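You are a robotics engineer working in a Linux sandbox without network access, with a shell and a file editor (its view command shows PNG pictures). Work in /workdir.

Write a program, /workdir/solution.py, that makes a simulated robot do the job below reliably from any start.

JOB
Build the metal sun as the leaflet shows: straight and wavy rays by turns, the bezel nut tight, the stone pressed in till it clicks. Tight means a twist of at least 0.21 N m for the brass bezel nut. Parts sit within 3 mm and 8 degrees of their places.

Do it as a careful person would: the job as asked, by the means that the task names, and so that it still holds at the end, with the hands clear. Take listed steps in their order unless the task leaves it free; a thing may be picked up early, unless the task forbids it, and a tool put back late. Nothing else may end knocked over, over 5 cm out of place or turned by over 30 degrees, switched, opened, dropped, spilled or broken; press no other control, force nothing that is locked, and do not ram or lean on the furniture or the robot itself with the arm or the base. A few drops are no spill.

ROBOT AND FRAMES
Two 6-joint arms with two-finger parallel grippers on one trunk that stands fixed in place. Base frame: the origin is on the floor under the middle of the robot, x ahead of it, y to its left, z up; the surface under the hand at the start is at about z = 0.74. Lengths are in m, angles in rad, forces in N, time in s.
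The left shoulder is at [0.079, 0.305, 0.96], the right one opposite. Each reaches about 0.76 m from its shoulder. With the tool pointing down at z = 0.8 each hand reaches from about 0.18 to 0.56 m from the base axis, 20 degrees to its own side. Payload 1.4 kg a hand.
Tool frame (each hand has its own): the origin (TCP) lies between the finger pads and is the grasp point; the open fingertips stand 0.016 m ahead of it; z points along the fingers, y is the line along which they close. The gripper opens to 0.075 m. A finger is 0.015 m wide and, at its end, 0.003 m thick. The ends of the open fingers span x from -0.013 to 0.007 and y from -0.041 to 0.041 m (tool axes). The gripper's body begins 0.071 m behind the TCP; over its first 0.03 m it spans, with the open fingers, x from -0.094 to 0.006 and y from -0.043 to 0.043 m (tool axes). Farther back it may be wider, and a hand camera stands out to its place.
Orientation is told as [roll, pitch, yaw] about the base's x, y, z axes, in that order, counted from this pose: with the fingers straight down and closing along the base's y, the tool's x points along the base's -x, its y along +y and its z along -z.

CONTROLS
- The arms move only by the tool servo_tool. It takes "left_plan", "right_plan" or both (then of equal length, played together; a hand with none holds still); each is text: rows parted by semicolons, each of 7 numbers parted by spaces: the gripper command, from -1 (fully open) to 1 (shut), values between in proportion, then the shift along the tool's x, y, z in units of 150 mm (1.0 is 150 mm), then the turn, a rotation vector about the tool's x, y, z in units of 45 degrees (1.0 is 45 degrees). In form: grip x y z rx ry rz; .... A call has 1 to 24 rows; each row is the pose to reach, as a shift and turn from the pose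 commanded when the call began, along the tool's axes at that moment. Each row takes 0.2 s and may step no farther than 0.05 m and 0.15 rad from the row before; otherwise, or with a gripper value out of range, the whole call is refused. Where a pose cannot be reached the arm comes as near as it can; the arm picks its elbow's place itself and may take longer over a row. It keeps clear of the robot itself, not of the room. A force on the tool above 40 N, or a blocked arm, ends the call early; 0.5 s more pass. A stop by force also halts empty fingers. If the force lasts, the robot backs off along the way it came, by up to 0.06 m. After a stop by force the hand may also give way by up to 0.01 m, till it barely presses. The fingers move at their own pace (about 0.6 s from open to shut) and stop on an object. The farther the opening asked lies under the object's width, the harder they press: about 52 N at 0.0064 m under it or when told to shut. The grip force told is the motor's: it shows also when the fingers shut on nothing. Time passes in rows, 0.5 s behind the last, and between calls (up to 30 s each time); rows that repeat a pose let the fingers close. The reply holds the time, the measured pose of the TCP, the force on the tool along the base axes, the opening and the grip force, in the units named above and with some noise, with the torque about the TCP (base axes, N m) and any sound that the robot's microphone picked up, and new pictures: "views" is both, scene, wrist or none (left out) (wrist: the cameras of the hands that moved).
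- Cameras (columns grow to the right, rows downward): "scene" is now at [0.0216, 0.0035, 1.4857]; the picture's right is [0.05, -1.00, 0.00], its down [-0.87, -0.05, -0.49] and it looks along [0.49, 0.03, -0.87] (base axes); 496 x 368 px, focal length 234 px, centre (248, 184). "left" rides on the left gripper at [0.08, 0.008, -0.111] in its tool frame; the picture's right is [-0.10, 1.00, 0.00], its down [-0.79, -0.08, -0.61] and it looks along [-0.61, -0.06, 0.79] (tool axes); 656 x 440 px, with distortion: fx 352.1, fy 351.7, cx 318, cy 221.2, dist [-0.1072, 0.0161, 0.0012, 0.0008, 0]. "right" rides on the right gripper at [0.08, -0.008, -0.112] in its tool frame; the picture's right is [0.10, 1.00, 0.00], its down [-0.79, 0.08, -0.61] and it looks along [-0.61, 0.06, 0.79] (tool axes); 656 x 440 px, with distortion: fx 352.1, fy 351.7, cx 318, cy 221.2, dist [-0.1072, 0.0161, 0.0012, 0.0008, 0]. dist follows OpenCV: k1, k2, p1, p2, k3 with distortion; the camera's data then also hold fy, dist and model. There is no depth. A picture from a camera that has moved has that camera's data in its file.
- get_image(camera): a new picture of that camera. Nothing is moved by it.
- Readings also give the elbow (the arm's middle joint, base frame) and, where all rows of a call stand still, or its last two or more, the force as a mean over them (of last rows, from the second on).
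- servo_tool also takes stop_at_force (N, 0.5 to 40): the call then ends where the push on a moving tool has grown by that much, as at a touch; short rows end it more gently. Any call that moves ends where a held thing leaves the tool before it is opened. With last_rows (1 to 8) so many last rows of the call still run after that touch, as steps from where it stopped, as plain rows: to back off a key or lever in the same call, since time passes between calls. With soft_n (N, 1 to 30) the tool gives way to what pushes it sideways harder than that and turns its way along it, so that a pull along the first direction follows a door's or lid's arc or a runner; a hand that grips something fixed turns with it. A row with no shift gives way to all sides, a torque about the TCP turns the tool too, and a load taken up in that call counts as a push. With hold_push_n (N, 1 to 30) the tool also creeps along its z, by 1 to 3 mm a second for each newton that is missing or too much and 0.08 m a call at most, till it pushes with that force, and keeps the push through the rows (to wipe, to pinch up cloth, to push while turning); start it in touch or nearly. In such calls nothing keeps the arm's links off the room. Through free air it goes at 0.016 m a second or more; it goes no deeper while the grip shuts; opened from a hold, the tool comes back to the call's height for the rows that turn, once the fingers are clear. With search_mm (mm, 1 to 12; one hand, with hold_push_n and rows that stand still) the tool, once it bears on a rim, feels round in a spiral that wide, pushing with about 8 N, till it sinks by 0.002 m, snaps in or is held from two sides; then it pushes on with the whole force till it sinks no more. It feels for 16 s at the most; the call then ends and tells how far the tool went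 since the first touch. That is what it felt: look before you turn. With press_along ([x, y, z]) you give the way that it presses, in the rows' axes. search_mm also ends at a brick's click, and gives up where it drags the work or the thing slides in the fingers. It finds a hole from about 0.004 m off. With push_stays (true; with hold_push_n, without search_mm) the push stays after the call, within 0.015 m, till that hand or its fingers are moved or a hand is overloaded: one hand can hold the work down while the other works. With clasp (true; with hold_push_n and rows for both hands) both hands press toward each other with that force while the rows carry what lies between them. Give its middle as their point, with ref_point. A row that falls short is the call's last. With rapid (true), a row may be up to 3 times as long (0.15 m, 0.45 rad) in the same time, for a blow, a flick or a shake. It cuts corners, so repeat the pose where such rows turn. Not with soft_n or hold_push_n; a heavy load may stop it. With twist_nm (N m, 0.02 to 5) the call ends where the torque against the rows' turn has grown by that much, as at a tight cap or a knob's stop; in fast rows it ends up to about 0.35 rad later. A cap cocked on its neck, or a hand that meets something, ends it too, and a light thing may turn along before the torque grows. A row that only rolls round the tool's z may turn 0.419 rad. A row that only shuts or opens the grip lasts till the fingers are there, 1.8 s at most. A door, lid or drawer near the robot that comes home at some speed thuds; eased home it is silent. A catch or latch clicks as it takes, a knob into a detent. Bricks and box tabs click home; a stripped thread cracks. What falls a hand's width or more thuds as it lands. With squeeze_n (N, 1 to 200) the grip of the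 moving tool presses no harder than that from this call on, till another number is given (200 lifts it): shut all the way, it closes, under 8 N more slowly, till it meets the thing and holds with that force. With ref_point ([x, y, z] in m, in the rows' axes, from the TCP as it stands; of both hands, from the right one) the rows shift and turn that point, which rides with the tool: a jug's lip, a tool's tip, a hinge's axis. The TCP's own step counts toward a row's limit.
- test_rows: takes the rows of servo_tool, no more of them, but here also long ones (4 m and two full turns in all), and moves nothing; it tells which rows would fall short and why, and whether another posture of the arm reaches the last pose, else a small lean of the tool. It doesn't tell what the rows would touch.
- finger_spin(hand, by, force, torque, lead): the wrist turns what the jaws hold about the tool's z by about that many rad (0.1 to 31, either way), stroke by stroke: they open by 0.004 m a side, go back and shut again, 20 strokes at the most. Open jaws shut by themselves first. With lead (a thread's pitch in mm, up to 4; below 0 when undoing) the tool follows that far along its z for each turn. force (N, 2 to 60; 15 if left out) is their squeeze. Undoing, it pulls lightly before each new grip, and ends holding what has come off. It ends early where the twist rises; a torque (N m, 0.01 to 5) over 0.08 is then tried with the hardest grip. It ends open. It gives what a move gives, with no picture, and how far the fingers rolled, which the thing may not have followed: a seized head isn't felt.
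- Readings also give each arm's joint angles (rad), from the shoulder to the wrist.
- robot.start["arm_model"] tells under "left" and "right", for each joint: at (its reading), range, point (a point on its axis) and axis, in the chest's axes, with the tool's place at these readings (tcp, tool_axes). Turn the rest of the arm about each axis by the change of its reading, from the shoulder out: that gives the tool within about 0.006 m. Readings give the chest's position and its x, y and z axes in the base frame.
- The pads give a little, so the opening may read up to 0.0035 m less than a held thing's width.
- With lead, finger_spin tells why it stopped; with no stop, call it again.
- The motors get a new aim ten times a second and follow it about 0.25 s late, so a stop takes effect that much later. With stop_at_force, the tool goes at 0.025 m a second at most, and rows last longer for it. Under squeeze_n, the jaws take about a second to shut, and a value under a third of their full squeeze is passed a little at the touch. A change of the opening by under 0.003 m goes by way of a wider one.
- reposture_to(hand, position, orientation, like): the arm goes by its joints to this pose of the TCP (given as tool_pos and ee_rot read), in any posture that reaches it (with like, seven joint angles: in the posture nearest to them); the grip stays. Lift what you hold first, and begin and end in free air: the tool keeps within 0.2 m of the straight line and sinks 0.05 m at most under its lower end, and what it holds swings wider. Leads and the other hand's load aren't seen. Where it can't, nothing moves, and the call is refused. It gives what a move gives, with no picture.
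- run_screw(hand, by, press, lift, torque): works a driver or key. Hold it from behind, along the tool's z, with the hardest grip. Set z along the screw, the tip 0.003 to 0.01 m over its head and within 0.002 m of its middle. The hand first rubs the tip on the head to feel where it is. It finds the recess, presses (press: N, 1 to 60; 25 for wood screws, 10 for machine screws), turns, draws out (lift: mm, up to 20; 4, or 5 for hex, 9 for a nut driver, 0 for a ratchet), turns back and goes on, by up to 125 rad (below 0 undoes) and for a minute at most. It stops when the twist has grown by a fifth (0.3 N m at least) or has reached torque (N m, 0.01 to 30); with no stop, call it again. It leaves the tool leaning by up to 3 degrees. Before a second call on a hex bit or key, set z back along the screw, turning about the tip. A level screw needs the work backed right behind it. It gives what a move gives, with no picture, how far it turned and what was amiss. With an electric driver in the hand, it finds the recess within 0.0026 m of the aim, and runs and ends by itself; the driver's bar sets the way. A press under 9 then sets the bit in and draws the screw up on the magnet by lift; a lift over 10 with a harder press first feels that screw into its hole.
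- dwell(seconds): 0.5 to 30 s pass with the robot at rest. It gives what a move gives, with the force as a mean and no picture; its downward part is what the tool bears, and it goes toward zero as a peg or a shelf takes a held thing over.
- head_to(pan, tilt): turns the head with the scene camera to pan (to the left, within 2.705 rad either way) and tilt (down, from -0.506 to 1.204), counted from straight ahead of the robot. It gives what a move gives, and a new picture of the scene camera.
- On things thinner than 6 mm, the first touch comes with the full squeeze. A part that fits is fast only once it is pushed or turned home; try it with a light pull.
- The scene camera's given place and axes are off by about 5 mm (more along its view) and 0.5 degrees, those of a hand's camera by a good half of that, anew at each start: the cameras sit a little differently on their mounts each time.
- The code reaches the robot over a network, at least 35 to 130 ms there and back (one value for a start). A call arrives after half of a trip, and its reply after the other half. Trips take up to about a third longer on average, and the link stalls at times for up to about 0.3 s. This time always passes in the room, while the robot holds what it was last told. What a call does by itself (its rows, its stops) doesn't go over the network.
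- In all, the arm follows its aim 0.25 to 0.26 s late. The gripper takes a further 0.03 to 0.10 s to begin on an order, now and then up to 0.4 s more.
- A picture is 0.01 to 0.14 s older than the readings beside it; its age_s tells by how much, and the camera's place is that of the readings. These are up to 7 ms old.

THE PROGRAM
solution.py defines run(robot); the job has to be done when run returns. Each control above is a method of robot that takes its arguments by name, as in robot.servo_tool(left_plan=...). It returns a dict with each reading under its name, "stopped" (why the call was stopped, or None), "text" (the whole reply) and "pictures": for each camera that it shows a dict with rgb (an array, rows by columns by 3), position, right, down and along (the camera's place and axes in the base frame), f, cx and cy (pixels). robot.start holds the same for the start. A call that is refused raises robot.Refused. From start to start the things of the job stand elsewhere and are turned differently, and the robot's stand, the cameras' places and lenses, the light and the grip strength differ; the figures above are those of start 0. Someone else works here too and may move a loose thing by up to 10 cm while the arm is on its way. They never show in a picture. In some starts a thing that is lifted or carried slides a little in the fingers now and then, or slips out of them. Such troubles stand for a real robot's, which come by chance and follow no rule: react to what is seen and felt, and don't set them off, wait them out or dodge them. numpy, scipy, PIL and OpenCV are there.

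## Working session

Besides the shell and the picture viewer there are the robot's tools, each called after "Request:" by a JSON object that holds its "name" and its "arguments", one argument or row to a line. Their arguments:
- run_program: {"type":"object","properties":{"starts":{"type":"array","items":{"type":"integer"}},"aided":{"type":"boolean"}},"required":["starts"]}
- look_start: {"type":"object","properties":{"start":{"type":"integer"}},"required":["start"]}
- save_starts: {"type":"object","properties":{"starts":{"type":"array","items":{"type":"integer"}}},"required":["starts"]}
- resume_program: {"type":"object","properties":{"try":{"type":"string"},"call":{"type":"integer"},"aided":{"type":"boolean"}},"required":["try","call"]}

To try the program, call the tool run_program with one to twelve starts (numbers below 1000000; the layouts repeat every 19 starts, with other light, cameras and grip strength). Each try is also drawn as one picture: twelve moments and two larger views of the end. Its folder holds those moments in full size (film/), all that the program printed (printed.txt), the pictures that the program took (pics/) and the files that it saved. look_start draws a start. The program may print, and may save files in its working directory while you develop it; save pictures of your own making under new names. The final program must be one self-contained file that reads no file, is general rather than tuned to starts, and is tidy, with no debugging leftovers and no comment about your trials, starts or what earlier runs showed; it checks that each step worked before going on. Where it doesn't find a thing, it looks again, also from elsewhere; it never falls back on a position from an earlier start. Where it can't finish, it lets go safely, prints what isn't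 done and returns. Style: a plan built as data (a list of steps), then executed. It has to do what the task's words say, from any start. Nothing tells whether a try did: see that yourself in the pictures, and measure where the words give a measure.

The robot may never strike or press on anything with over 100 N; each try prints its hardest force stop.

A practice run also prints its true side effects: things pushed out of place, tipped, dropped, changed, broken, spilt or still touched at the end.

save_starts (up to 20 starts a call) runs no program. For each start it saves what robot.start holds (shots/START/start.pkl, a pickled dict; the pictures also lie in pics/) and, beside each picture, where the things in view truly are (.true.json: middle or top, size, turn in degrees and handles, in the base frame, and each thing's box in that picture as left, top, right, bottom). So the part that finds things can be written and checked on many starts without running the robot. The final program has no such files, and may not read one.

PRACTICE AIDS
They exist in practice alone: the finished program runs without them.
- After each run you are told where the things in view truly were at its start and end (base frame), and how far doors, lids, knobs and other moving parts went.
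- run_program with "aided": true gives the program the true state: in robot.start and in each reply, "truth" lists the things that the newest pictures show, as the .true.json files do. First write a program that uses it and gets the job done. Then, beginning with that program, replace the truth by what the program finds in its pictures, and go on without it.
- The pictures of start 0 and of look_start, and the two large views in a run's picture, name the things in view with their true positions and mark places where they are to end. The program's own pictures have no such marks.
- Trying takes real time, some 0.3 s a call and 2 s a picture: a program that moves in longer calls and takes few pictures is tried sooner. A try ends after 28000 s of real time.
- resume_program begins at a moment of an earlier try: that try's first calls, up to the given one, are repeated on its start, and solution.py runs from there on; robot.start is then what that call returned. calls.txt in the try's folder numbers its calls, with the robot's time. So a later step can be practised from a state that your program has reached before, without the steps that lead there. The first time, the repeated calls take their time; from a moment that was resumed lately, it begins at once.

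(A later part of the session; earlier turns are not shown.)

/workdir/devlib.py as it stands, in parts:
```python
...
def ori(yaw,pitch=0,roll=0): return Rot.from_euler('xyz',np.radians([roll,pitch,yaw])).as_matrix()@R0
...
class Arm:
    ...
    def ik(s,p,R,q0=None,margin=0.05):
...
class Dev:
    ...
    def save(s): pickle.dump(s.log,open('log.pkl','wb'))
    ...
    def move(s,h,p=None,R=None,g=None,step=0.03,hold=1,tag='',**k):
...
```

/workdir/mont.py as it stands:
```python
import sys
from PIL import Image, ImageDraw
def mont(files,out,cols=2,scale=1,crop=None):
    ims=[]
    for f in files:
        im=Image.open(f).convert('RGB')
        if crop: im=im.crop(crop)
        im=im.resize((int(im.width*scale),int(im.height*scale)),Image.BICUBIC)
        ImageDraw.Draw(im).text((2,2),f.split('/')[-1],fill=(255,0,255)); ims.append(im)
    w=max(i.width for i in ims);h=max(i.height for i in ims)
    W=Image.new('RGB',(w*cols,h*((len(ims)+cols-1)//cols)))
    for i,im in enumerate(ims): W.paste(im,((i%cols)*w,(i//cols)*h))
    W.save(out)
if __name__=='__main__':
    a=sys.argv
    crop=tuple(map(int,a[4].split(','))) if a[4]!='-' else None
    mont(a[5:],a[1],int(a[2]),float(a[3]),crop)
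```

```bash
cd /workdir; cut -c1-125 runs/003_start0/printed.txt | head -72; ls runs/003_start0/pics/*.png; python3 mont.py v/a.png 2 1 - $(ls runs/003_start0/pics/*.png | grep -v 000_)
```

```text
tcp [0.39242276 0.02340171 0.77807969]
1  r cmd [0.3924 0.0234 0.8481] err [ 3.7 -2.3  5.4] rot [ 0.1 -0.4 -1. ] dq [ -5. -11.  -4.   9.  11.   6.] F [2.4, 1.3, 0.7
2 hubside r cmd [0.3924 0.0234 0.7781] err [ 3.2 -0.8  4.4] rot [ 0.1 -0.4 -0.9] dq [ -3. -11.  -2.   4.  13.   6.] F [1.1, -
3  r cmd [0.3924 0.0234 0.8481] err [-0.7 -4.8 -9.1] rot [-0.7  0.4 -0.8] dq [ -3.  14.  18. -18.  11.   4.] F [0.7, -0.5, -2
tcp [ 0.4600574  -0.222       0.77307969]
4  r cmd [ 0.4601 -0.222   0.8431] err [-3.2  2.2 -5. ] rot [-0.5  1.1  1.1] dq [  6.  12.  -3.  10.  -5. -12.] F [2.0, 0.7, 
5 rayside r cmd [ 0.4601 -0.222   0.7731] err [1.5 1.6 4.5] rot [ 0.  -0.4  0.7] dq [  2. -13.  -2.   7.  -5.  -8.] F [-1.0, 
6  r cmd [ 0.4601 -0.222   0.8431] err [-3.1  0.2 -6.7] rot [-0.2  0.5  0.6] dq [  0.  13.  12. -18.  -5.  -8.] F [-0.5, 0.3,
tcp [ 0.53107453 -0.23548876  0.77307969]
7  r cmd [ 0.5311 -0.2355  0.8431] err [0.3 0.5 4.2] rot [ 0.1 -1.1 -0.5] dq [  3. -14.  13. -19.   8.   7.] F [-3.2, 1.0, 0.
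8 wavyside r cmd [ 0.5311 -0.2355  0.7731] err [3.1 0.9 7.3] rot [ 0.  -0.6 -0.5] dq [  3. -14.  -6.   9.  10.   7.] F [-0.5,
9  r cmd [ 0.5311 -0.2355  0.8431] err [-2.9 -0.1 -8.4] rot [-0.2  0.7 -0.5] dq [  3.  15.  10. -14.  10.   7.] F [-0.4, 0.7,
tcp [ 0.52246903 -0.34257213  0.77307969]
10  r cmd [ 0.5225 -0.3426  0.8431] err [-1.6 -0.1 -6.2] rot [-0.3  0.8 -0.2] dq [ 2. 14. -1.  2.  7. -1.] F [0.4, 0.0, -0.1]
11 nutside r cmd [ 0.5225 -0.3426  0.7731] err [ 2.9 -0.4  6.6] rot [-0.4 -0.6 -0.2] dq [  2. -15.  -6.   9.   7.   1.] F [-0
12  r cmd [ 0.5225 -0.3426  0.8431] err [-3.1 -0.  -8.7] rot [-0.2  0.7 -0.2] dq [  2.  17.  12. -15.   7.   1.] F [0.0, -0.2
tcp [ 0.46640605 -0.47847016  0.77307969]
13  r cmd [ 0.4664 -0.4785  0.8431] err [ 1.   3.  -5.4] rot [0.4 0.9 0.8] dq [  5.  18. -10.  10.  -6.  -6.] F [2.5, -1.1, -
14 stoneside r cmd [ 0.4664 -0.4785  0.7731] err [3.  0.7 5.3] rot [-0.1 -0.5  0.8] dq [  1. -11.  -5.  10.  -8.  -8.] F [-1.
15  r cmd [ 0.4664 -0.4785  0.8431] err [-1.2  2.5 -7.3] rot [0.2 0.5 0.6] dq [  1.  15.   7. -13.  -8.  -6.] F [0.6, 0.0, -1
tcp [0.51207626 0.477893   0.77807969]
16  l cmd [0.5121 0.4779 0.8481] err [1.8 0.1 6.9] rot [ 0.7 -0.2 -0.2] dq [  5. -12. -10.  15.   8.  -6.] F [0.8, -0.4, 1.6]
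17 plateside l cmd [0.5121 0.4779 0.7781] err [3.4 1.6 7.9] rot [ 0.7 -0.2 -0.1] dq [  3. -15. -14.  19.   6.  -8.] F [0.5, -
18  l cmd [0.5121 0.4779 0.8481] err [-2.  -1.1 -8.3] rot [ 0.3  0.9 -0.1] dq [  3.  16.   8. -10.   8.  -6.] F [1.3, -0.8, -
tcp [0.4780574  0.282      0.77307969]
19  l cmd [0.4781 0.282  0.8431] err [-1.4 -0.1 -5. ] rot [-0.1  1.  -0.4] dq [ -3.  15.  -6.   9. -10.  -5.] F [1.6, 0.1, 0.
20 rayside2 l cmd [0.4781 0.282  0.7731] err [ 1.1 -0.2  5.2] rot [-0.2 -0.3 -0.4] dq [ -3. -16.  -1.  13. -10.  -5.] F [1.2,
21  l cmd [0.4781 0.282  0.8431] err [-3.6 -0.6 -6.4] rot [-0.2  0.7 -0.5] dq [ -2.  10.  11. -11. -10.  -5.] F [-0.4, 1.0, -
22 fine l cmd [0.35 0.3  0.85] err [-0.7  0.8  1.4] rot [ 0.6 -0.8  0.3] dq [  2. -16.  16. -12.  10.   9.] F [-2.8, -0.1, -0
23  l cmd [0.351 0.3   0.85 ] err [-1.2  0.7  0.5] rot [ 0.6 -0.8  0.3] dq [  3. -18.  18. -14.  10.   9.] F [-3.4, 0.7, -0.1
24  l cmd [0.352 0.3   0.85 ] err [-1.1  0.6  0.4] rot [ 0.6 -0.8  0.3] dq [  2. -18.  18. -16.  10.   9.] F [-2.4, -0.6, -1.
25  l cmd [0.353 0.3   0.85 ] err [-1.   0.6  0.5] rot [ 0.7 -0.4  0.1] dq [  5. -10.  13.  -9.  12.   5.] F [-4.2, 0.0, -0.4
26  l cmd [0.354 0.3   0.85 ] err [-0.6  0.5  0.3] rot [ 0.6 -0.5  0.2] dq [  3.  -9.  12. -10.  10.   5.] F [-1.9, -0.1, -1.
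27  l cmd [0.355 0.3   0.85 ] err [-0.5  0.7  0.6] rot [ 0.6 -0.6  0.2] dq [  3. -12.  12. -12.  10.   5.] F [-2.9, -0.7, -1.
28  l cmd [0.356 0.3   0.85 ] err [0.5 0.6 0.3] rot [ 0.6 -0.6  0.2] dq [  3. -11.  11. -13.  10.   5.] F [-0.9, -0.1, 0.0] w
29  l cmd [0.357 0.3   0.85 ] err [ 0.6  0.5 -0.1] rot [ 0.6 -0.6  0.2] dq [  3.  -8.   9. -13.  10.   5.] F [-2.6, -0.1, -0.
30  l cmd [0.356 0.3   0.85 ] err [1.3 0.6 0.1] rot [ 0.6 -0.6  0.2] dq [ 3. -5.  4. -9. 10.  5.] F [-2.4, -0.4, -0.4] w 0.07
31  l cmd [0.355 0.3   0.85 ] err [2.4 0.5 0.2] rot [ 0.6 -0.6  0.2] dq [ 3. -1. -0. -8. 10.  5.] F [0.2, 0.1, -0.2] w 0.0749
32  l cmd [0.354 0.3   0.85 ] err [3.4 0.5 0.2] rot [ 0.6 -0.6  0.2] dq [ 3.  2. -3. -6. 10.  5.] F [-0.3, 0.0, -0.3] w 0.074
33  l cmd [0.353 0.3   0.85 ] err [4.4 0.5 0.2] rot [ 0.6 -0.6  0.2] dq [ 3.  4. -8. -5. 10.  5.] F [1.6, -1.1, 0.6] w 0.0749
34  l cmd [0.352 0.3   0.85 ] err [ 3.8  1.  -0.1] rot [ 0.6 -0.4  0.2] dq [  2.   7. -10.  -4.  10.   5.] F [4.1, -0.3, -0.5
35  l cmd [0.351 0.3   0.85 ] err [ 2.8  0.6 -1.4] rot [ 0.6 -0.1  0.1] dq [ 3. 10. -8. -4. 10.  5.] F [2.2, -0.4, -0.1] w 0.
36  l cmd [0.35 0.3  0.85] err [ 1.9  0.8 -2.4] rot [0.6 0.2 0.1] dq [ 3. 14. -7. -3. 10.  5.] F [2.4, 0.0, -0.1] w 0.0749 0.
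37  l cmd [0.349 0.3   0.85 ] err [ 2.   0.8 -2.8] rot [0.6 0.3 0.1] dq [ 2. 15. -8. -1. 10.  3.] F [4.1, -0.1, -0.9] w 0.074
38  l cmd [0.348 0.3   0.85 ] err [ 2.7  0.7 -2.6] rot [0.6 0.3 0.1] dq [  3.  18. -13.  -0.  10.   3.] F [2.1, -0.6, -1.0] w
39  l cmd [0.347 0.3   0.85 ] err [ 1.2  0.9 -3. ] rot [0.6 0.5 0.1] dq [ 3. 17. -9.  1. 10.  3.] F [3.4, 0.1, -1.2] w 0.0749
40  l cmd [0.348 0.3   0.85 ] err [-0.2  1.3 -3. ] rot [0.6 0.7 0.1] dq [ 2. 15. -4.  2. 10.  3.] F [0.7, -0.4, -0.1] w 0.074
41  l cmd [0.349 0.3   0.85 ] err [-1.   1.2 -2.9] rot [0.6 0.6 0.1] dq [ 2. 12.  1. -1. 10.  3.] F [0.3, -0.4, -0.2] w 0.074
42  l cmd [0.35 0.3  0.85] err [-2.1  1.2 -2.9] rot [0.6 0.6 0.1] dq [ 2.  9.  6. -1. 10.  3.] F [-0.2, -0.8, -0.9] w 0.0749 
43  l cmd [0.35  0.301 0.85 ] err [-2.2  0.6 -2.8] rot [ 0.6  0.6 -0. ] dq [ 3.  9.  6. -1. 10.  5.] F [0.6, -0.5, -1.1] w 0.
44  l cmd [0.35  0.302 0.85 ] err [-2.2 -0.1 -2.8] rot [ 0.6  0.6 -0. ] dq [ 6.  9.  6. -1. 10.  6.] F [0.1, -1.0, -0.4] w 0.
45  l cmd [0.35  0.303 0.85 ] err [-2.2 -0.3 -2.9] rot [ 0.6  0.6 -0. ] dq [ 6.  9.  6. -1. 10.  7.] F [-0.8, -1.4, -0.6] w 0
46  l cmd [0.35  0.304 0.85 ] err [-2.   0.2 -2.9] rot [ 0.6  0.6 -0. ] dq [ 5.  9.  6. -1. 10.  5.] F [0.9, -1.3, -1.1] w 0.
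47  l cmd [0.35  0.305 0.85 ] err [-2.  -0.6 -2.9] rot [ 0.6  0.6 -0. ] dq [ 8.  9.  6. -1. 10.  8.] F [0.9, 0.4, -1.5] w 0.0
48  l cmd [0.35  0.306 0.85 ] err [-1.9 -0.6 -2.9] rot [ 0.6  0.6 -0. ] dq [ 6.  8.  6. -1. 10.  8.] F [0.2, -0.4, 0.2] w 0.0
49  l cmd [0.35  0.307 0.85 ] err [-1.7  0.1 -2.7] rot [ 0.6  0.5 -0. ] dq [ 5.  8.  4. -3. 10.  5.] F [0.3, -0.4, -0.1] w 0.
50  l cmd [0.35  0.306 0.85 ] err [-1.8  0.9 -2.5] rot [ 0.6  0.6 -0. ] dq [ 2.  8.  4. -1. 10.  2.] F [-0.4, -0.5, -0.7] w 0
51  l cmd [0.35  0.305 0.85 ] err [-2.   1.1 -2.8] rot [ 0.6  0.6 -0.1] dq [ 1.  9.  4. -1. 10.  1.] F [0.4, 0.2, -0.8] w 0.0
52  l cmd [0.35  0.304 0.85 ] err [-1.8  1.6 -2.9] rot [ 0.6  0.5 -0.2] dq [ 2.  9.  4. -3. 10. -2.] F [0.1, -0.5, -0.3] w 0.
53  l cmd [0.35  0.303 0.85 ] err [-2.   2.3 -2.8] rot [ 0.6  0.6 -0.2] dq [-1.  7.  4. -1. 10. -5.] F [-0.1, -0.2, -0.4] w 0
54  l cmd [0.35  0.302 0.85 ] err [-1.3  2.4 -2.8] rot [ 0.6  0.5 -0.3] dq [-1.  9.  4. -3. 10. -6.] F [-0.7, 0.4, -0.2] w 0.
55  l cmd [0.35  0.301 0.85 ] err [-1.8  2.7 -2.7] rot [ 0.6  0.6 -0.3] dq [-2.  7.  4. -1. 10. -7.] F [0.1, -0.1, -0.7] w 0.
56  l cmd [0.35 0.3  0.85] err [-1.4  2.6 -2.7] rot [ 0.6  0.5 -0.4] dq [-2.  7.  4. -3. 10. -9.] F [0.5, 0.9, 0.0] w 0.0749 
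57  l cmd [0.35  0.299 0.85 ] err [-1.5  2.7 -2.8] rot [ 0.6  0.5 -0.4] dq [ -3.   7.   4.  -3.  10. -10.] F [0.0, 0.6, 0.0] 
58  l cmd [0.35  0.298 0.85 ] err [-1.7  3.1 -2.5] rot [ 0.6  0.5 -0.4] dq [-3.  7.  4. -1. 10. -9.] F [1.1, 0.3, -1.4] w 0.0
59  l cmd [0.35  0.297 0.85 ] err [-1.5  2.9 -2.4] rot [ 0.6  0.5 -0.3] dq [-4.  7.  4. -3. 10. -9.] F [1.3, 0.9, 0.3] w 0.07
60  l cmd [0.35  0.298 0.85 ] err [-1.6  2.  -2.4] rot [ 0.6  0.5 -0.3] dq [-1.  7.  4. -1. 10. -6.] F [0.1, 1.5, -0.3] w 0.0
61  l cmd [0.35  0.299 0.85 ] err [-1.6  1.4 -2.4] rot [ 0.6  0.5 -0.3] dq [-0.  7.  4. -1. 10. -3.] F [-0.9, 0.0, -1.4] w 0.
62  l cmd [0.35 0.3  0.85] err [-1.3  1.  -2.6] rot [ 0.6  0.5 -0.2] dq [ 2.  7.  4. -3. 10. -2.] F [0.0, 0.5, -0.6] w 0.0749
63  l cmd [0.35  0.3   0.851] err [-1.5  1.1 -3.5] rot [ 0.6  0.5 -0.2] dq [ 2.  8.  6. -5. 10. -2.] F [-1.0, -0.7, -1.0] w 0
64  l cmd [0.35  0.3   0.852] err [-1.7  0.9 -4.2] rot [ 0.6  0.5 -0.2] dq [ 2. 10.  8. -7. 10. -0.] F [1.2, 0.0, -1.1] w 0.0
65  l cmd [0.35  0.3   0.853] err [-1.7  1.4 -5.2] rot [ 0.6  0.6 -0.1] dq [  2.  12.  10. -11.  10.  -2.] F [0.1, 0.4, -0.8]
runs/003_start0/pics/000_left.png
runs/003_start0/pics/000_right.png
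runs/003_start0/pics/000_scene.png
runs/003_start0/pics/002_right.png
runs/003_start0/pics/006_right.png
runs/003_start0/pics/010_right.png
runs/003_start0/pics/014_right.png
runs/003_start0/pics/017_right.png
runs/003_start0/pics/021_left.png
runs/003_start0/pics/025_left.png
```

View /workdir/v/a.png

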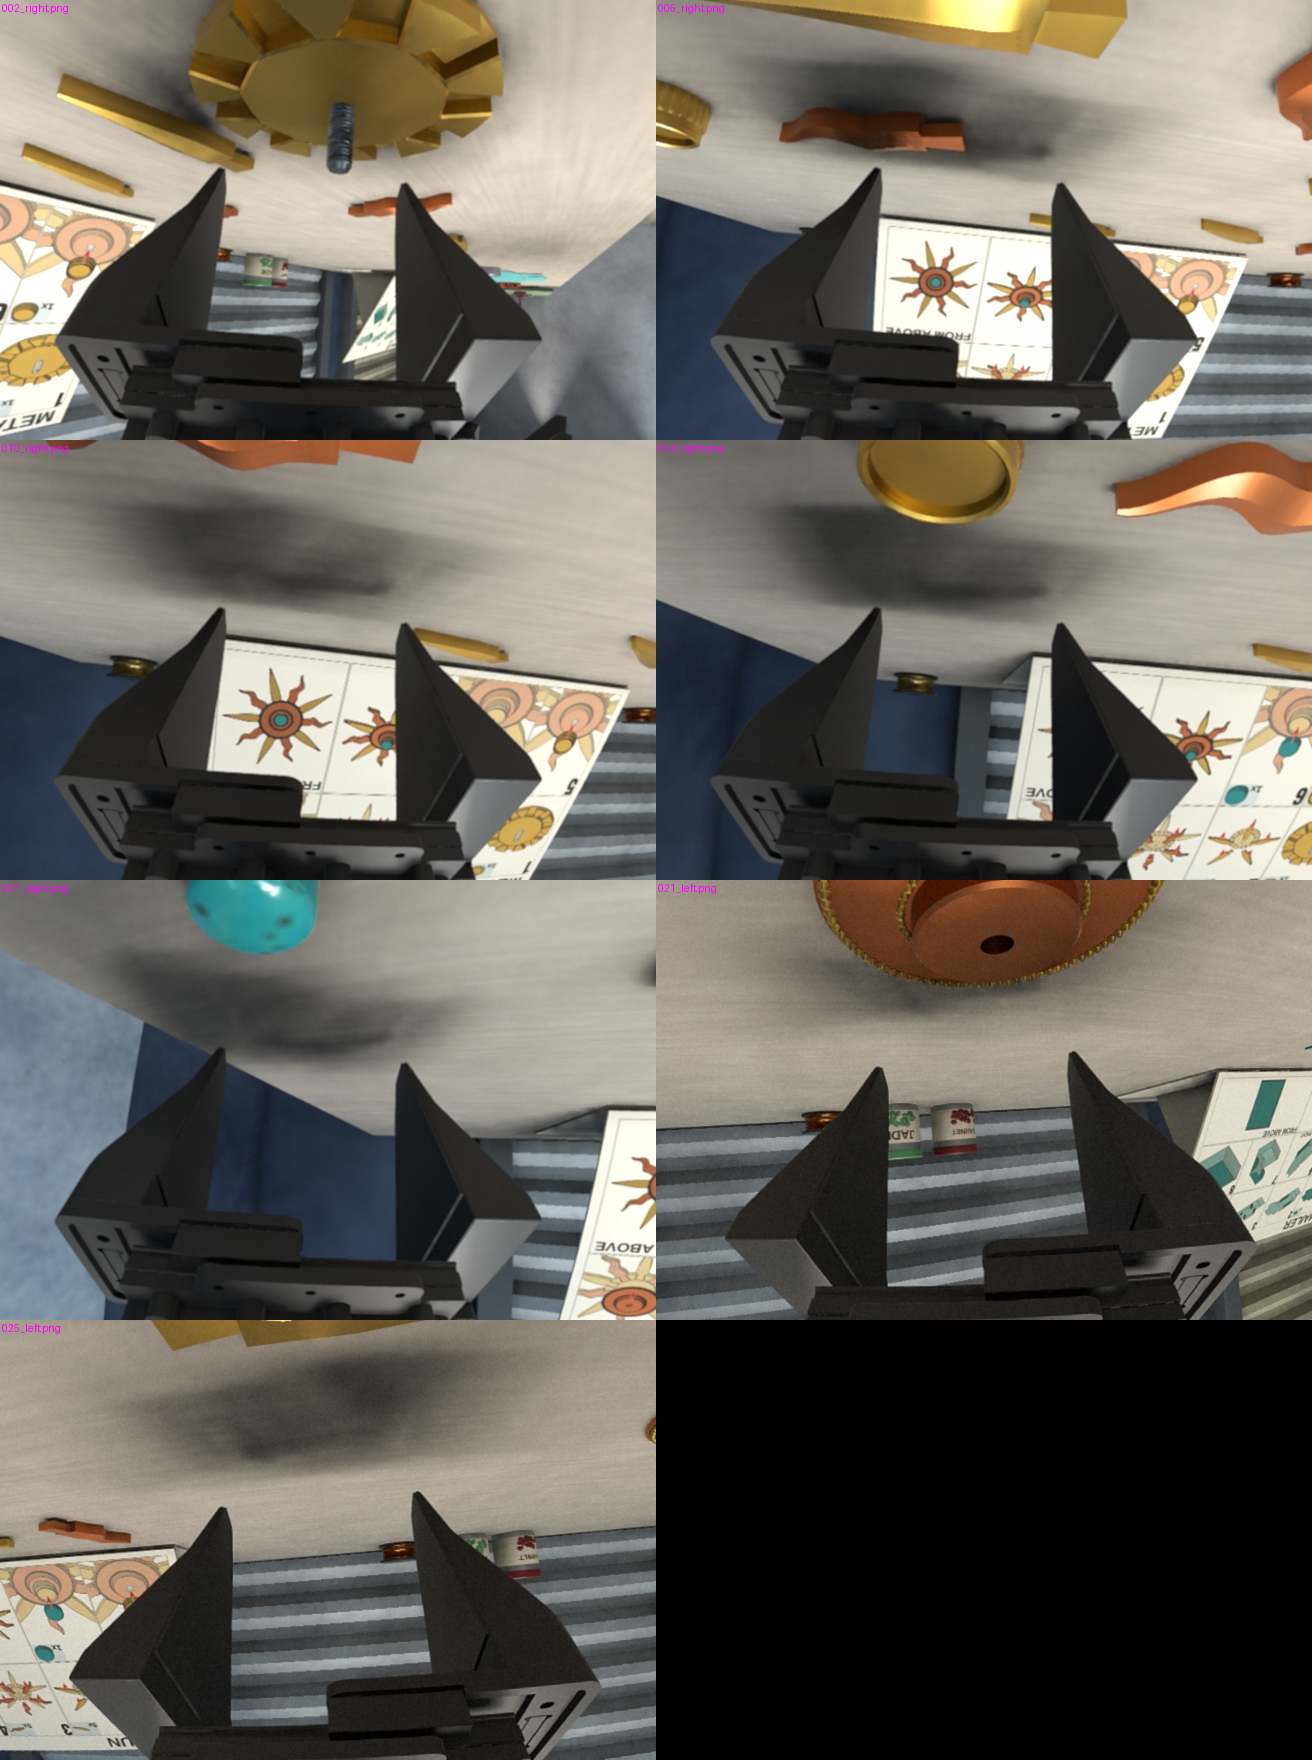

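```bash
cd /workdir; python3 -c "
from PIL import Image
P='runs/003_start0/pics/'
a=Image.open(P+'002_right.png').crop((170,0,520,190)).rotate(180).resize((1400,760),Image.BICUBIC)
b=Image.open(P+'006_right.png').crop((110,90,330,170)).rotate(180).resize((1400,509),Image.BICUBIC)
W=Image.new('RGB',(1400,1269)); W.paste(a,(0,0)); W.paste(b,(0,760)); W.save('v/a.png')
"
```

```text
(no output)
```

View /workdir/v/a.png

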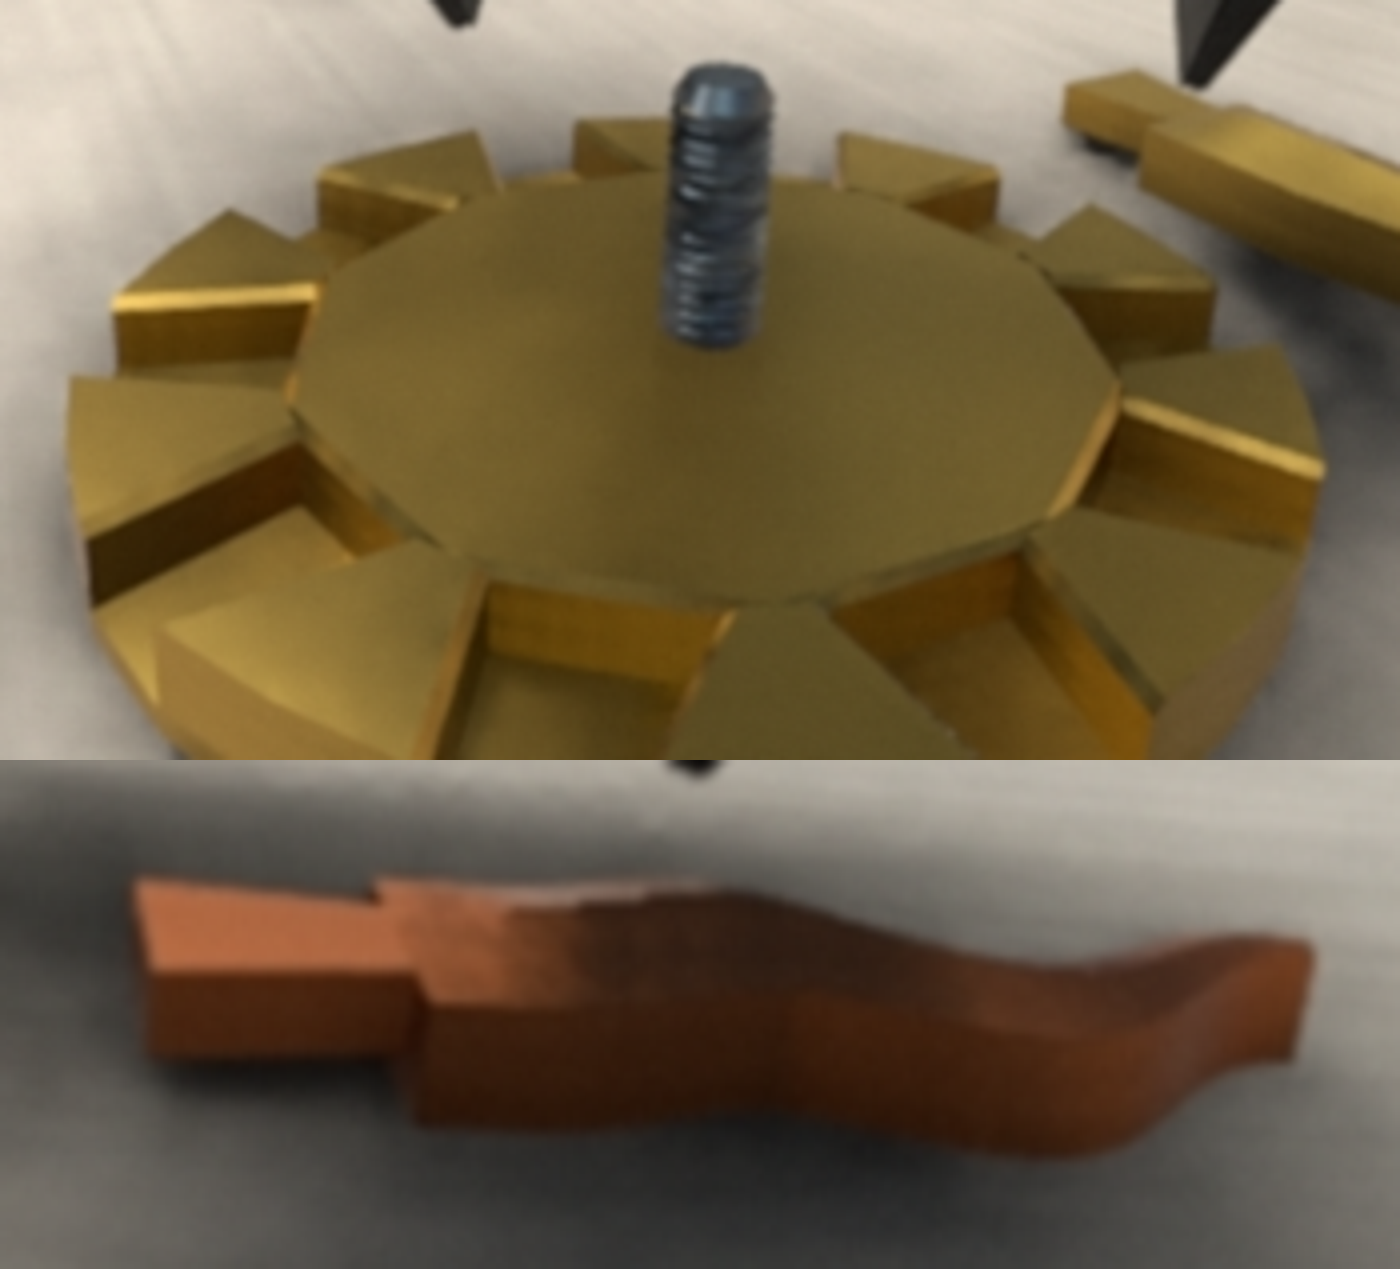

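```bash
cd /workdir; cat > e3.py <<'E'
def run(robot):
    d=Dev(robot)
    T={t['name']:t for t in robot.start['truth']}
    rng=np.random.default_rng(1)
    def around(h,c,n,tag,hmax=0.12):
        base=np.array([0.06,0.3 if h=='left' else -0.3]); az=np.degrees(np.arctan2(c[1]-base[1],c[0]-base[0]))
        k=0
        yaws=np.sort(rng.uniform(-110,110,n))
        for y in yaws:
            for tr in range(50):
                R=ori(az+y,rng.uniform(-25,10),rng.uniform(-12,12))
                z=0.795+rng.uniform(0,1)**2*hmax
                v=R@np.array([-0.61+rng.uniform(0.15,0.3),rng.uniform(-.15,.15),0.79])
                cam=R@np.array([0.08,0,-0.111]); hc=z+cam[2]-0.745
                p=np.r_[c[:2],0.745]-v*hc/(-v[2])-cam
                qs=d.arm[h].at.copy(); qs[5]=np.radians(y)*(-1)
                if d.arm[h].ik(p,R,qs)[1] and abs(p[1]-base[1])<0.42:
                    d.move(h,p,R,views='wrist',tag=tag); break
    try:
        hub=T['sun hub']['centre']
        d.move('left',[0.25,0.42,0.95],ori(20))
        around('right',hub,24,'hub')
        around('right',T['brass bezel nut']['centre'],5,'nut',0.01)
        around('right',T['turquoise centre stone']['centre'],5,'stone',0.01)
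        d.move('right',[0.25,-0.42,0.95],ori(-20))
        around('left',hub,24,'hub')
        around('left',T['copper face plate']['centre'],5,'plate',0.01)
    finally: d.save()
E
cat devlib.py e3.py > solution.py
```

```text
(no output)
```

Request:
{"name": "run_program", "arguments": {
  "starts": [0,2],
  "aided": true
}}

```text
start 0: the program ran to its end; ended at 124 s after 62 calls; force stops 0; side effects: none; picture: runs/004_start0/film.png
truly, at the start (base frame, m): sun hub middle [0.376, -0.014, 0.754], turned -94.0 degrees; straight brass ray middle [0.403, 0.302, 0.745], turned 90.0 degrees; wavy copper ray middle [0.457, -0.265, 0.745], turned -83.0 degrees; straight brass ray middle [0.385, -0.243, 0.745], turned -91.0 degrees; wavy copper ray middle [0.41, 0.126, 0.745], turned -173.0 degrees; straight brass ray middle [0.57, -0.011, 0.745], turned -114.0 degrees; wavy copper ray middle [0.306, -0.234, 0.745], turned -67.0 degrees; straight brass ray middle [0.61, -0.128, 0.745], turned -112.0 degrees; wavy copper ray middle [0.585, 0.107, 0.745], turned 6.0 degrees; straight brass ray middle [0.454, -0.023, 0.745], turned -88.0 degrees; wavy copper ray middle [0.379, -0.143, 0.745], turned 29.0 degrees; copper face plate middle [0.467, 0.47, 0.747], turned 27.0 degrees; brass bezel nut middle [0.447, -0.344, 0.748], turned -73.0 degrees; turquoise centre stone middle [0.395, -0.454, 0.748], turned 55.0 degrees; polish tin middle [0.42, 0.675, 0.748], turned -98.0 degrees
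truly, at the end (base frame, m): sun hub middle [0.376, -0.014, 0.754], turned -94.0 degrees; straight brass ray middle [0.403, 0.302, 0.745], turned 90.0 degrees; wavy copper ray middle [0.457, -0.265, 0.745], turned -83.0 degrees; straight brass ray middle [0.385, -0.243, 0.745], turned -91.0 degrees; wavy copper ray middle [0.41, 0.126, 0.745], turned -173.0 degrees; straight brass ray middle [0.57, -0.011, 0.745], turned -114.0 degrees; wavy copper ray middle [0.306, -0.234, 0.745], turned -67.0 degrees; straight brass ray middle [0.61, -0.128, 0.745], turned -112.0 degrees; wavy copper ray middle [0.585, 0.107, 0.745], turned 6.0 degrees; straight brass ray middle [0.454, -0.023, 0.745], turned -88.0 degrees; wavy copper ray middle [0.379, -0.143, 0.745], turned 29.0 degrees; copper face plate middle [0.467, 0.47, 0.747], turned 27.0 degrees; brass bezel nut middle [0.447, -0.344, 0.748], turned -73.0 degrees; turquoise centre stone middle [0.395, -0.454, 0.748], turned 55.0 degrees; polish tin middle [0.42, 0.675, 0.748], turned -98.0 degrees; teal mailer lid flap middle [0.45, 0.783, 0.741], turned to -0.0 degrees (shut 90.0, open 0.0)
truly, parts that move: teal mailer lid flap turns from 90 (shut) to 0 (open) degrees: -0 at the start, -0 to -0 on the way, -0 at the end
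3] w 0.0749 0.0  t 93.8 
47 hub l cmd [0.3275 0.0285 0.8572] err [-1.2  2.  -5. ] rot [ 0.5  1.2 -0.3] dq [ -4.  16.  -3.   7. -11.  -8.] F [0.6, 0.8, -0.2] w 0.0749 0.0  t 96.0 
48 hub l cmd [0.2878 0.0522 0.908 ] err [ 4.  -2.4 -3.5] rot [ 0.2 -0.7 -0.4] dq [  2.  16.  -6. -13.  10.  -7.] F [1.4, -2.7, 0.8] w 0.0749 0.1  t 97.5 
49 hub l cmd [0.3417 0.016  0.825 ] err [-3.6  5.1  1.7] rot [ 0.4  1.1 -0.2] dq [ -6. -12.   7.  18. -11.  -8.] F [-0.8, 2.3, -0.3] w 0.0749 0.0  t 99.0 
50 hub l cmd [ 0.3859 -0.0041  0.7956] err [ 1.7 -1.1  4.6] rot [-0.3 -1.1  0.1] dq [  3. -17.  12. -14.  10.   3.] F [-2.9, 3.6, 0.6] w 0.0749 0.1  t 100.5 
51 hub l cmd [0.3834 0.0045 0.7956] err [-3.4 -0.2 -5.9] rot [ 0.5  1.2 -0.3] dq [  3.  21. -11.  13.  -9.   1.] F [1.4, -2.4, -2.0] w 0.0749 0.1  t 101.7 
52 hub l cmd [ 0.3865 -0.0032  0.7976] err [1.1 0.3 3.9] rot [-0.2 -1.3 -0.4] dq [  2. -23.  27. -23.  12.  -6.] F [-3.3, 2.0, 0.9] w 0.0749 0.1  t 102.8 
53 hub l cmd [0.3248 0.0434 0.865 ] err [-1.7  1.5 -4. ] rot [ 1.3  0.5 -0.8] dq [ 4. 17. -9. 12. 10. -9.] F [2.2, -1.9, 0.0] w 0.0749 0.1  t 104.5 
54 hub l cmd [ 0.3393 -0.03    0.7951] err [-3.1  3.5  2.9] rot [-0.   0.7 -0.1] dq [ -2. -18.  19.   4. -11.  -3.] F [-2.8, 4.7, 1.0] w 0.0749 0.0  t 106.0 
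55 hub l cmd [0.3663 0.0057 0.8109] err [-2.3  4.3 -9.1] rot [0.9 0.  0.4] dq [  1.   8.  27. -22.  11.   7.] F [0.1, 0.1, -1.8] w 0.0749 0.0  t 107.3 
56 hub l cmd [ 0.3243 -0.0385  0.8279] err [-2.6  1.7 -5.7] rot [ 0.7  1.1 -0.3] dq [ -2.  15.  -3.   8. -10.  -3.] F [2.1, -1.8, 0.5] w 0.0749 0.0  t 108.7 
57 hub l cmd [ 0.3497 -0.0217  0.8764] err [-0.6  0.7  1.5] rot [ 0.2 -1.  -0.7] dq [  4. -13.  14. -10.  13. -10.] F [-2.5, 1.4, -0.2] w 0.0749 0.1  t 111.1 
58 hub l cmd [0.3532 0.0107 0.8315] err [-1.8  2.5 -6.7] rot [1.3 0.6 0.3] dq [ 2. 14. -2.  8. 13.  5.] F [0.7, -1.1, 0.0] w 0.0749 0.0  t 112.3 
59 plate l cmd [0.4731 0.4951 0.8043] err [ 1.5 -1.6  3.9] rot [-0.  -0.8  0. ] dq [  4. -14.  10.  -8.  -4.   5.] F [-3.4, -2.0, 0.9] w 0.0749 0.1  t 116.9 
60 plate l cmd [0.4739 0.4385 0.797 ] err [2.6 0.2 3.3] rot [-0.3 -1.  -0.2] dq [-2. -9.  3. -9. -8. -6.] F [-3.8, -0.9, -0.2] w 0.0749 0.1  t 119.7 
61 plate l cmd [0.4902 0.4629 0.8033] err [2.6 1.3 4.4] rot [ 1.  -0.6 -0.6] dq [  4. -13.   5.  -8.  12.  -5.] F [-9.0, -3.4, -0.2] w 0.0749 0.1  t 121.5 
62 plate l cmd [0.4699 0.4625 0.7987] err [-3.3 -1.4 -6.5] rot [-1.   1.  -0.3] dq [ -4.  15.   0.   5. -10.  -8.] F [5.5, 1.6, -0.7] w 0.0749 0.1  t 124.1

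start 2: the program ran to its end; ended at 126 s after 56 calls; force stops 0; side effects: none; picture: runs/004_start2/film.png
truly, at the start (base frame, m): sun hub middle [0.439, 0.04, 0.754], turned 52.0 degrees; straight brass ray middle [0.309, 0.098, 0.745], turned -35.0 degrees; wavy copper ray middle [0.482, -0.088, 0.745], turned 9.0 degrees; straight brass ray middle [0.32, -0.083, 0.745], turned -142.0 degrees; wavy copper ray middle [0.408, 0.176, 0.745], turned -167.0 degrees; straight brass ray middle [0.575, 0.264, 0.745], turned -35.0 degrees; wavy copper ray middle [0.356, -0.168, 0.745], turned 157.0 degrees; straight brass ray middle [0.589, -0.008, 0.745], turned -176.0 degrees; wavy copper ray middle [0.586, 0.083, 0.745], turned -116.0 degrees; straight brass ray middle [0.494, 0.247, 0.745], turned 81.0 degrees; wavy copper ray middle [0.567, -0.085, 0.745], turned -65.0 degrees; copper face plate middle [0.37, 0.293, 0.747], turned -72.0 degrees; brass bezel nut middle [0.405, -0.325, 0.748], turned -18.0 degrees; turquoise centre stone middle [0.455, -0.294, 0.748], turned -88.0 degrees
truly, at the end (base frame, m): sun hub middle [0.439, 0.04, 0.754], turned 52.0 degrees; straight brass ray middle [0.309, 0.098, 0.745], turned -35.0 degrees; wavy copper ray middle [0.482, -0.088, 0.745], turned 9.0 degrees; straight brass ray middle [0.32, -0.083, 0.745], turned -142.0 degrees; wavy copper ray middle [0.408, 0.176, 0.745], turned -167.0 degrees; straight brass ray middle [0.575, 0.264, 0.745], turned -35.0 degrees; wavy copper ray middle [0.356, -0.168, 0.745], turned 157.0 degrees; straight brass ray middle [0.589, -0.008, 0.745], turned -176.0 degrees; wavy copper ray middle [0.586, 0.083, 0.745], turned -116.0 degrees; straight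 brass ray middle [0.494, 0.247, 0.745], turned 81.0 degrees; wavy copper ray middle [0.567, -0.085, 0.745], turned -65.0 degrees; copper face plate middle [0.37, 0.293, 0.747], turned -72.0 degrees; brass bezel nut middle [0.405, -0.325, 0.748], turned -18.0 degrees; turquoise centre stone middle [0.455, -0.294, 0.748], turned -88.0 degrees
1.6, -1.3, -0.5] w 0.0751 0.1  t 91.3 
41 hub l cmd [0.4366 0.0652 0.8257] err [-0.2 -1.1  4.5] rot [ 0.1 -1.   0.2] dq [  5. -21.  19. -13.  11.  10.] F [-1.0, 1.1, 0.2] w 0.0751 0.0  t 92.7 
42 hub l cmd [0.4243 0.0645 0.7971] err [-0.8  3.  -5.7] rot [ 0.4  1.4 -0.1] dq [ -9.  20. -12.  14. -11.  -6.] F [1.7, -1.7, -1.4] w 0.0751 0.0  t 94.6 
43 hub l cmd [0.4221 0.1037 0.8176] err [-1.4  0.7 -4.6] rot [0.8 0.6 0.4] dq [ 4. 14. -3.  4.  9.  7.] F [1.3, -1.2, -0.4] w 0.0751 0.0  t 95.8 
44 hub l cmd [0.3629 0.1449 0.9118] err [ 4.2 -2.6 -4.6] rot [ 0.4 -0.3  0.1] dq [  5.  20.  -6. -18.   9.   7.] F [1.6, -1.6, -0.1] w 0.0751 0.2  t 97.4 
45 hub l cmd [0.4325 0.0582 0.8085] err [-2.1  3.7  4. ] rot [-0.2  0.3 -0.1] dq [ -6. -18.  15.   7.  -6.  -7.] F [-1.4, 1.0, 0.5] w 0.0751 0.1  t 99.4 
46 hub l cmd [0.4001 0.0888 0.8264] err [ 0.8 -0.1 -3.2] rot [ 0.   1.2 -0.4] dq [ -6.  20. -19.  16. -13.  -8.] F [2.7, -1.0, -0.4] w 0.0751 0.0  t 100.9 
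47 hub l cmd [0.4276 0.0201 0.8106] err [3.3 2.6 3.9] rot [-0.1 -0.8 -0.4] dq [ -5. -19.  19. -12.   8. -10.] F [2.1, -1.6, 0.9] w 0.0751 0.1  t 102.9 
48 hub l cmd [0.3458 0.1165 0.8902] err [-1.6 -3.5 -2.1] rot [-0.   0.7 -0.8] dq [  7.  15. -10.   7.  -8.  -2.] F [2.1, -1.4, 0.5] w 0.0751 0.0  t 105.3 
49 hub l cmd [0.3986 0.0491 0.8077] err [-3.9  3.9  3.9] rot [-0.2  0.7 -0.2] dq [ -7. -22.  18.  10. -12.  -7.] F [-2.5, 1.3, 0.0] w 0.0751 0.0  t 107.2 
50 hub l cmd [0.4059 0.0819 0.8766] err [-0.9 -0.6  3.5] rot [-0.1 -0.8  0.1] dq [  4. -21.  17. -11.   6.   6.] F [-3.8, 0.7, -1.1] w 0.0751 0.0  t 108.8 
51 hub l cmd [0.4293 0.0223 0.8228] err [0.1 0.9 6.4] rot [-0.6  0.2 -0.1] dq [ -5. -14.  -1.  10.  -9.  -5.] F [-1.0, 0.2, 0.4] w 0.0751 0.1  t 110.8 
52 plate l cmd [0.3807 0.3149 0.7951] err [-2.3 -2.1 -3. ] rot [0.3 1.  0.1] dq [ 9. 11. -3.  5.  6. 13.] F [3.1, 0.2, -1.1] w 0.0751 0.1  t 116.4 
53 plate l cmd [0.3616 0.2925 0.7991] err [-1.9  0.9 -2.3] rot [-0.7  0.8 -0.2] dq [-10.   7.  -2.   7. -15. -11.] F [2.6, 0.8, -0.7] w 0.0751 0.1  t 117.8 
54 plate l cmd [0.363  0.3012 0.7955] err [-0.5 -0.2  1.7] rot [-0.5 -0.7 -0.2] dq [ -3. -18.  15. -12.  -5.  -6.] F [-1.7, 0.8, 0.0] w 0.0751 0.1  t 119.0 
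55 plate l cmd [0.3663 0.3169 0.8   ] err [-0.3 -2.1  1.1] rot [-0.4 -0.6 -0.6] dq [  4. -12.  12. -12.  -7.  -7.] F [-1.7, -0.4, 0.5] w 0.0751 0.1  t 123.3 
56 plate l cmd [0.3354 0.2956 0.7981] err [-1.6 -0.6 -2.4] rot [ 0.2  0.9 -0.6] dq [ 4. 14. -9. 11.  5. -9.] F [2.8, 0.3, -1.3] w 0.0751 0.0  t 125.5
```

```bash
cd /workdir; cat > vis0.py <<'E'
import numpy as np, cv2, pickle
from scipy.spatial.transform import Rotation as Rot
np.set_printoptions(suppress=True,linewidth=200)
def rv(v): return Rot.from_rotvec(v).as_matrix()
def rvec(R): return Rot.from_matrix(R).as_rotvec()
def T(R=np.eye(3),p=(0,0,0)):
    M=np.eye(4); M[:3,:3]=R; M[:3,3]=p; return M
def inv(M): return T(M[:3,:3].T,-M[:3,:3].T@M[:3,3])
def app(M,P): return P@M[:3,:3].T+M[:3,3]
def rz(a): return rv([0,0,a])
def campose(c): return T(Rot.from_matrix(np.array([c['right'],c['down'],c['along']]).T).as_matrix(),c['position'])
def proj(c,P):
    x=P[...,0]/P[...,2]; y=P[...,1]/P[...,2]
    k1,k2,p1,p2,k3=c.get('dist',np.zeros(5)); r2=x*x+y*y; g=1+r2*(k1+r2*(k2+r2*k3))
    return np.stack([c['f']*(x*g+2*p1*x*y+p2*(r2+2*x*x))+c['cx'],c.get('fy',c['f'])*(y*g+p1*(r2+2*y*y)+2*p2*x*y)+c['cy']],-1)
def rect(c,Tco,z,half,res,ctr=(0,0)):
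    hx,hy=(half,half) if np.isscalar(half) else half
    gx=np.arange(-hx,hx,res)+ctr[0]; gy=np.arange(-hy,hy,res)+ctr[1]; X,Y=np.meshgrid(gx,gy[::-1])
    uv=proj(c,app(Tco,np.stack([X,Y,X*0+z],-1))).astype(np.float32)
    return cv2.remap(c['rgb'],uv[...,0],uv[...,1],cv2.INTER_CUBIC)
def save(ims,fn,cols=4):
    h=max(i.shape[0] for i in ims); w=max(i.shape[1] for i in ims)
    W=np.zeros((h*((len(ims)+cols-1)//cols),w*cols,3),np.uint8)
    for k,i in enumerate(ims):
        if i.ndim==2: i=np.dstack([i]*3)
        W[(k//cols)*h:(k//cols)*h+i.shape[0],(k%cols)*w:(k%cols)*w+i.shape[1]]=np.clip(i,0,255)
    cv2.imwrite(fn,W[...,::-1])
def views(run,tag):
    L=pickle.load(open(f'/workdir/runs/{run}/log.pkl','rb')); out=[]
    for n,k,r in L:
        if n.endswith(':'+tag):
            for h,c in r['pictures'].items():
                if h!='scene': out.append((h,c,r))
    return out,L[0][2]
E
python3 -c "
from vis0 import *
ims=[]
for run in ['004_start0','004_start2']:
    V,s=views(run,'hub'); t=[t for t in s['truth'] if t['name']=='sun hub'][0]
    To=T(rz(np.radians(t['yaw'])),[*t['centre'][:2],0.74])
    for h,c,r in V[::4]:
        im=rect(c,inv(campose(c))@To,0.009,0.065,0.0005)
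        cv2.circle(im,(130,130),92,(255,0,0),1); ims.append(im)
save(ims,'v/a.png',6)
"
```

```text
(no output)
```

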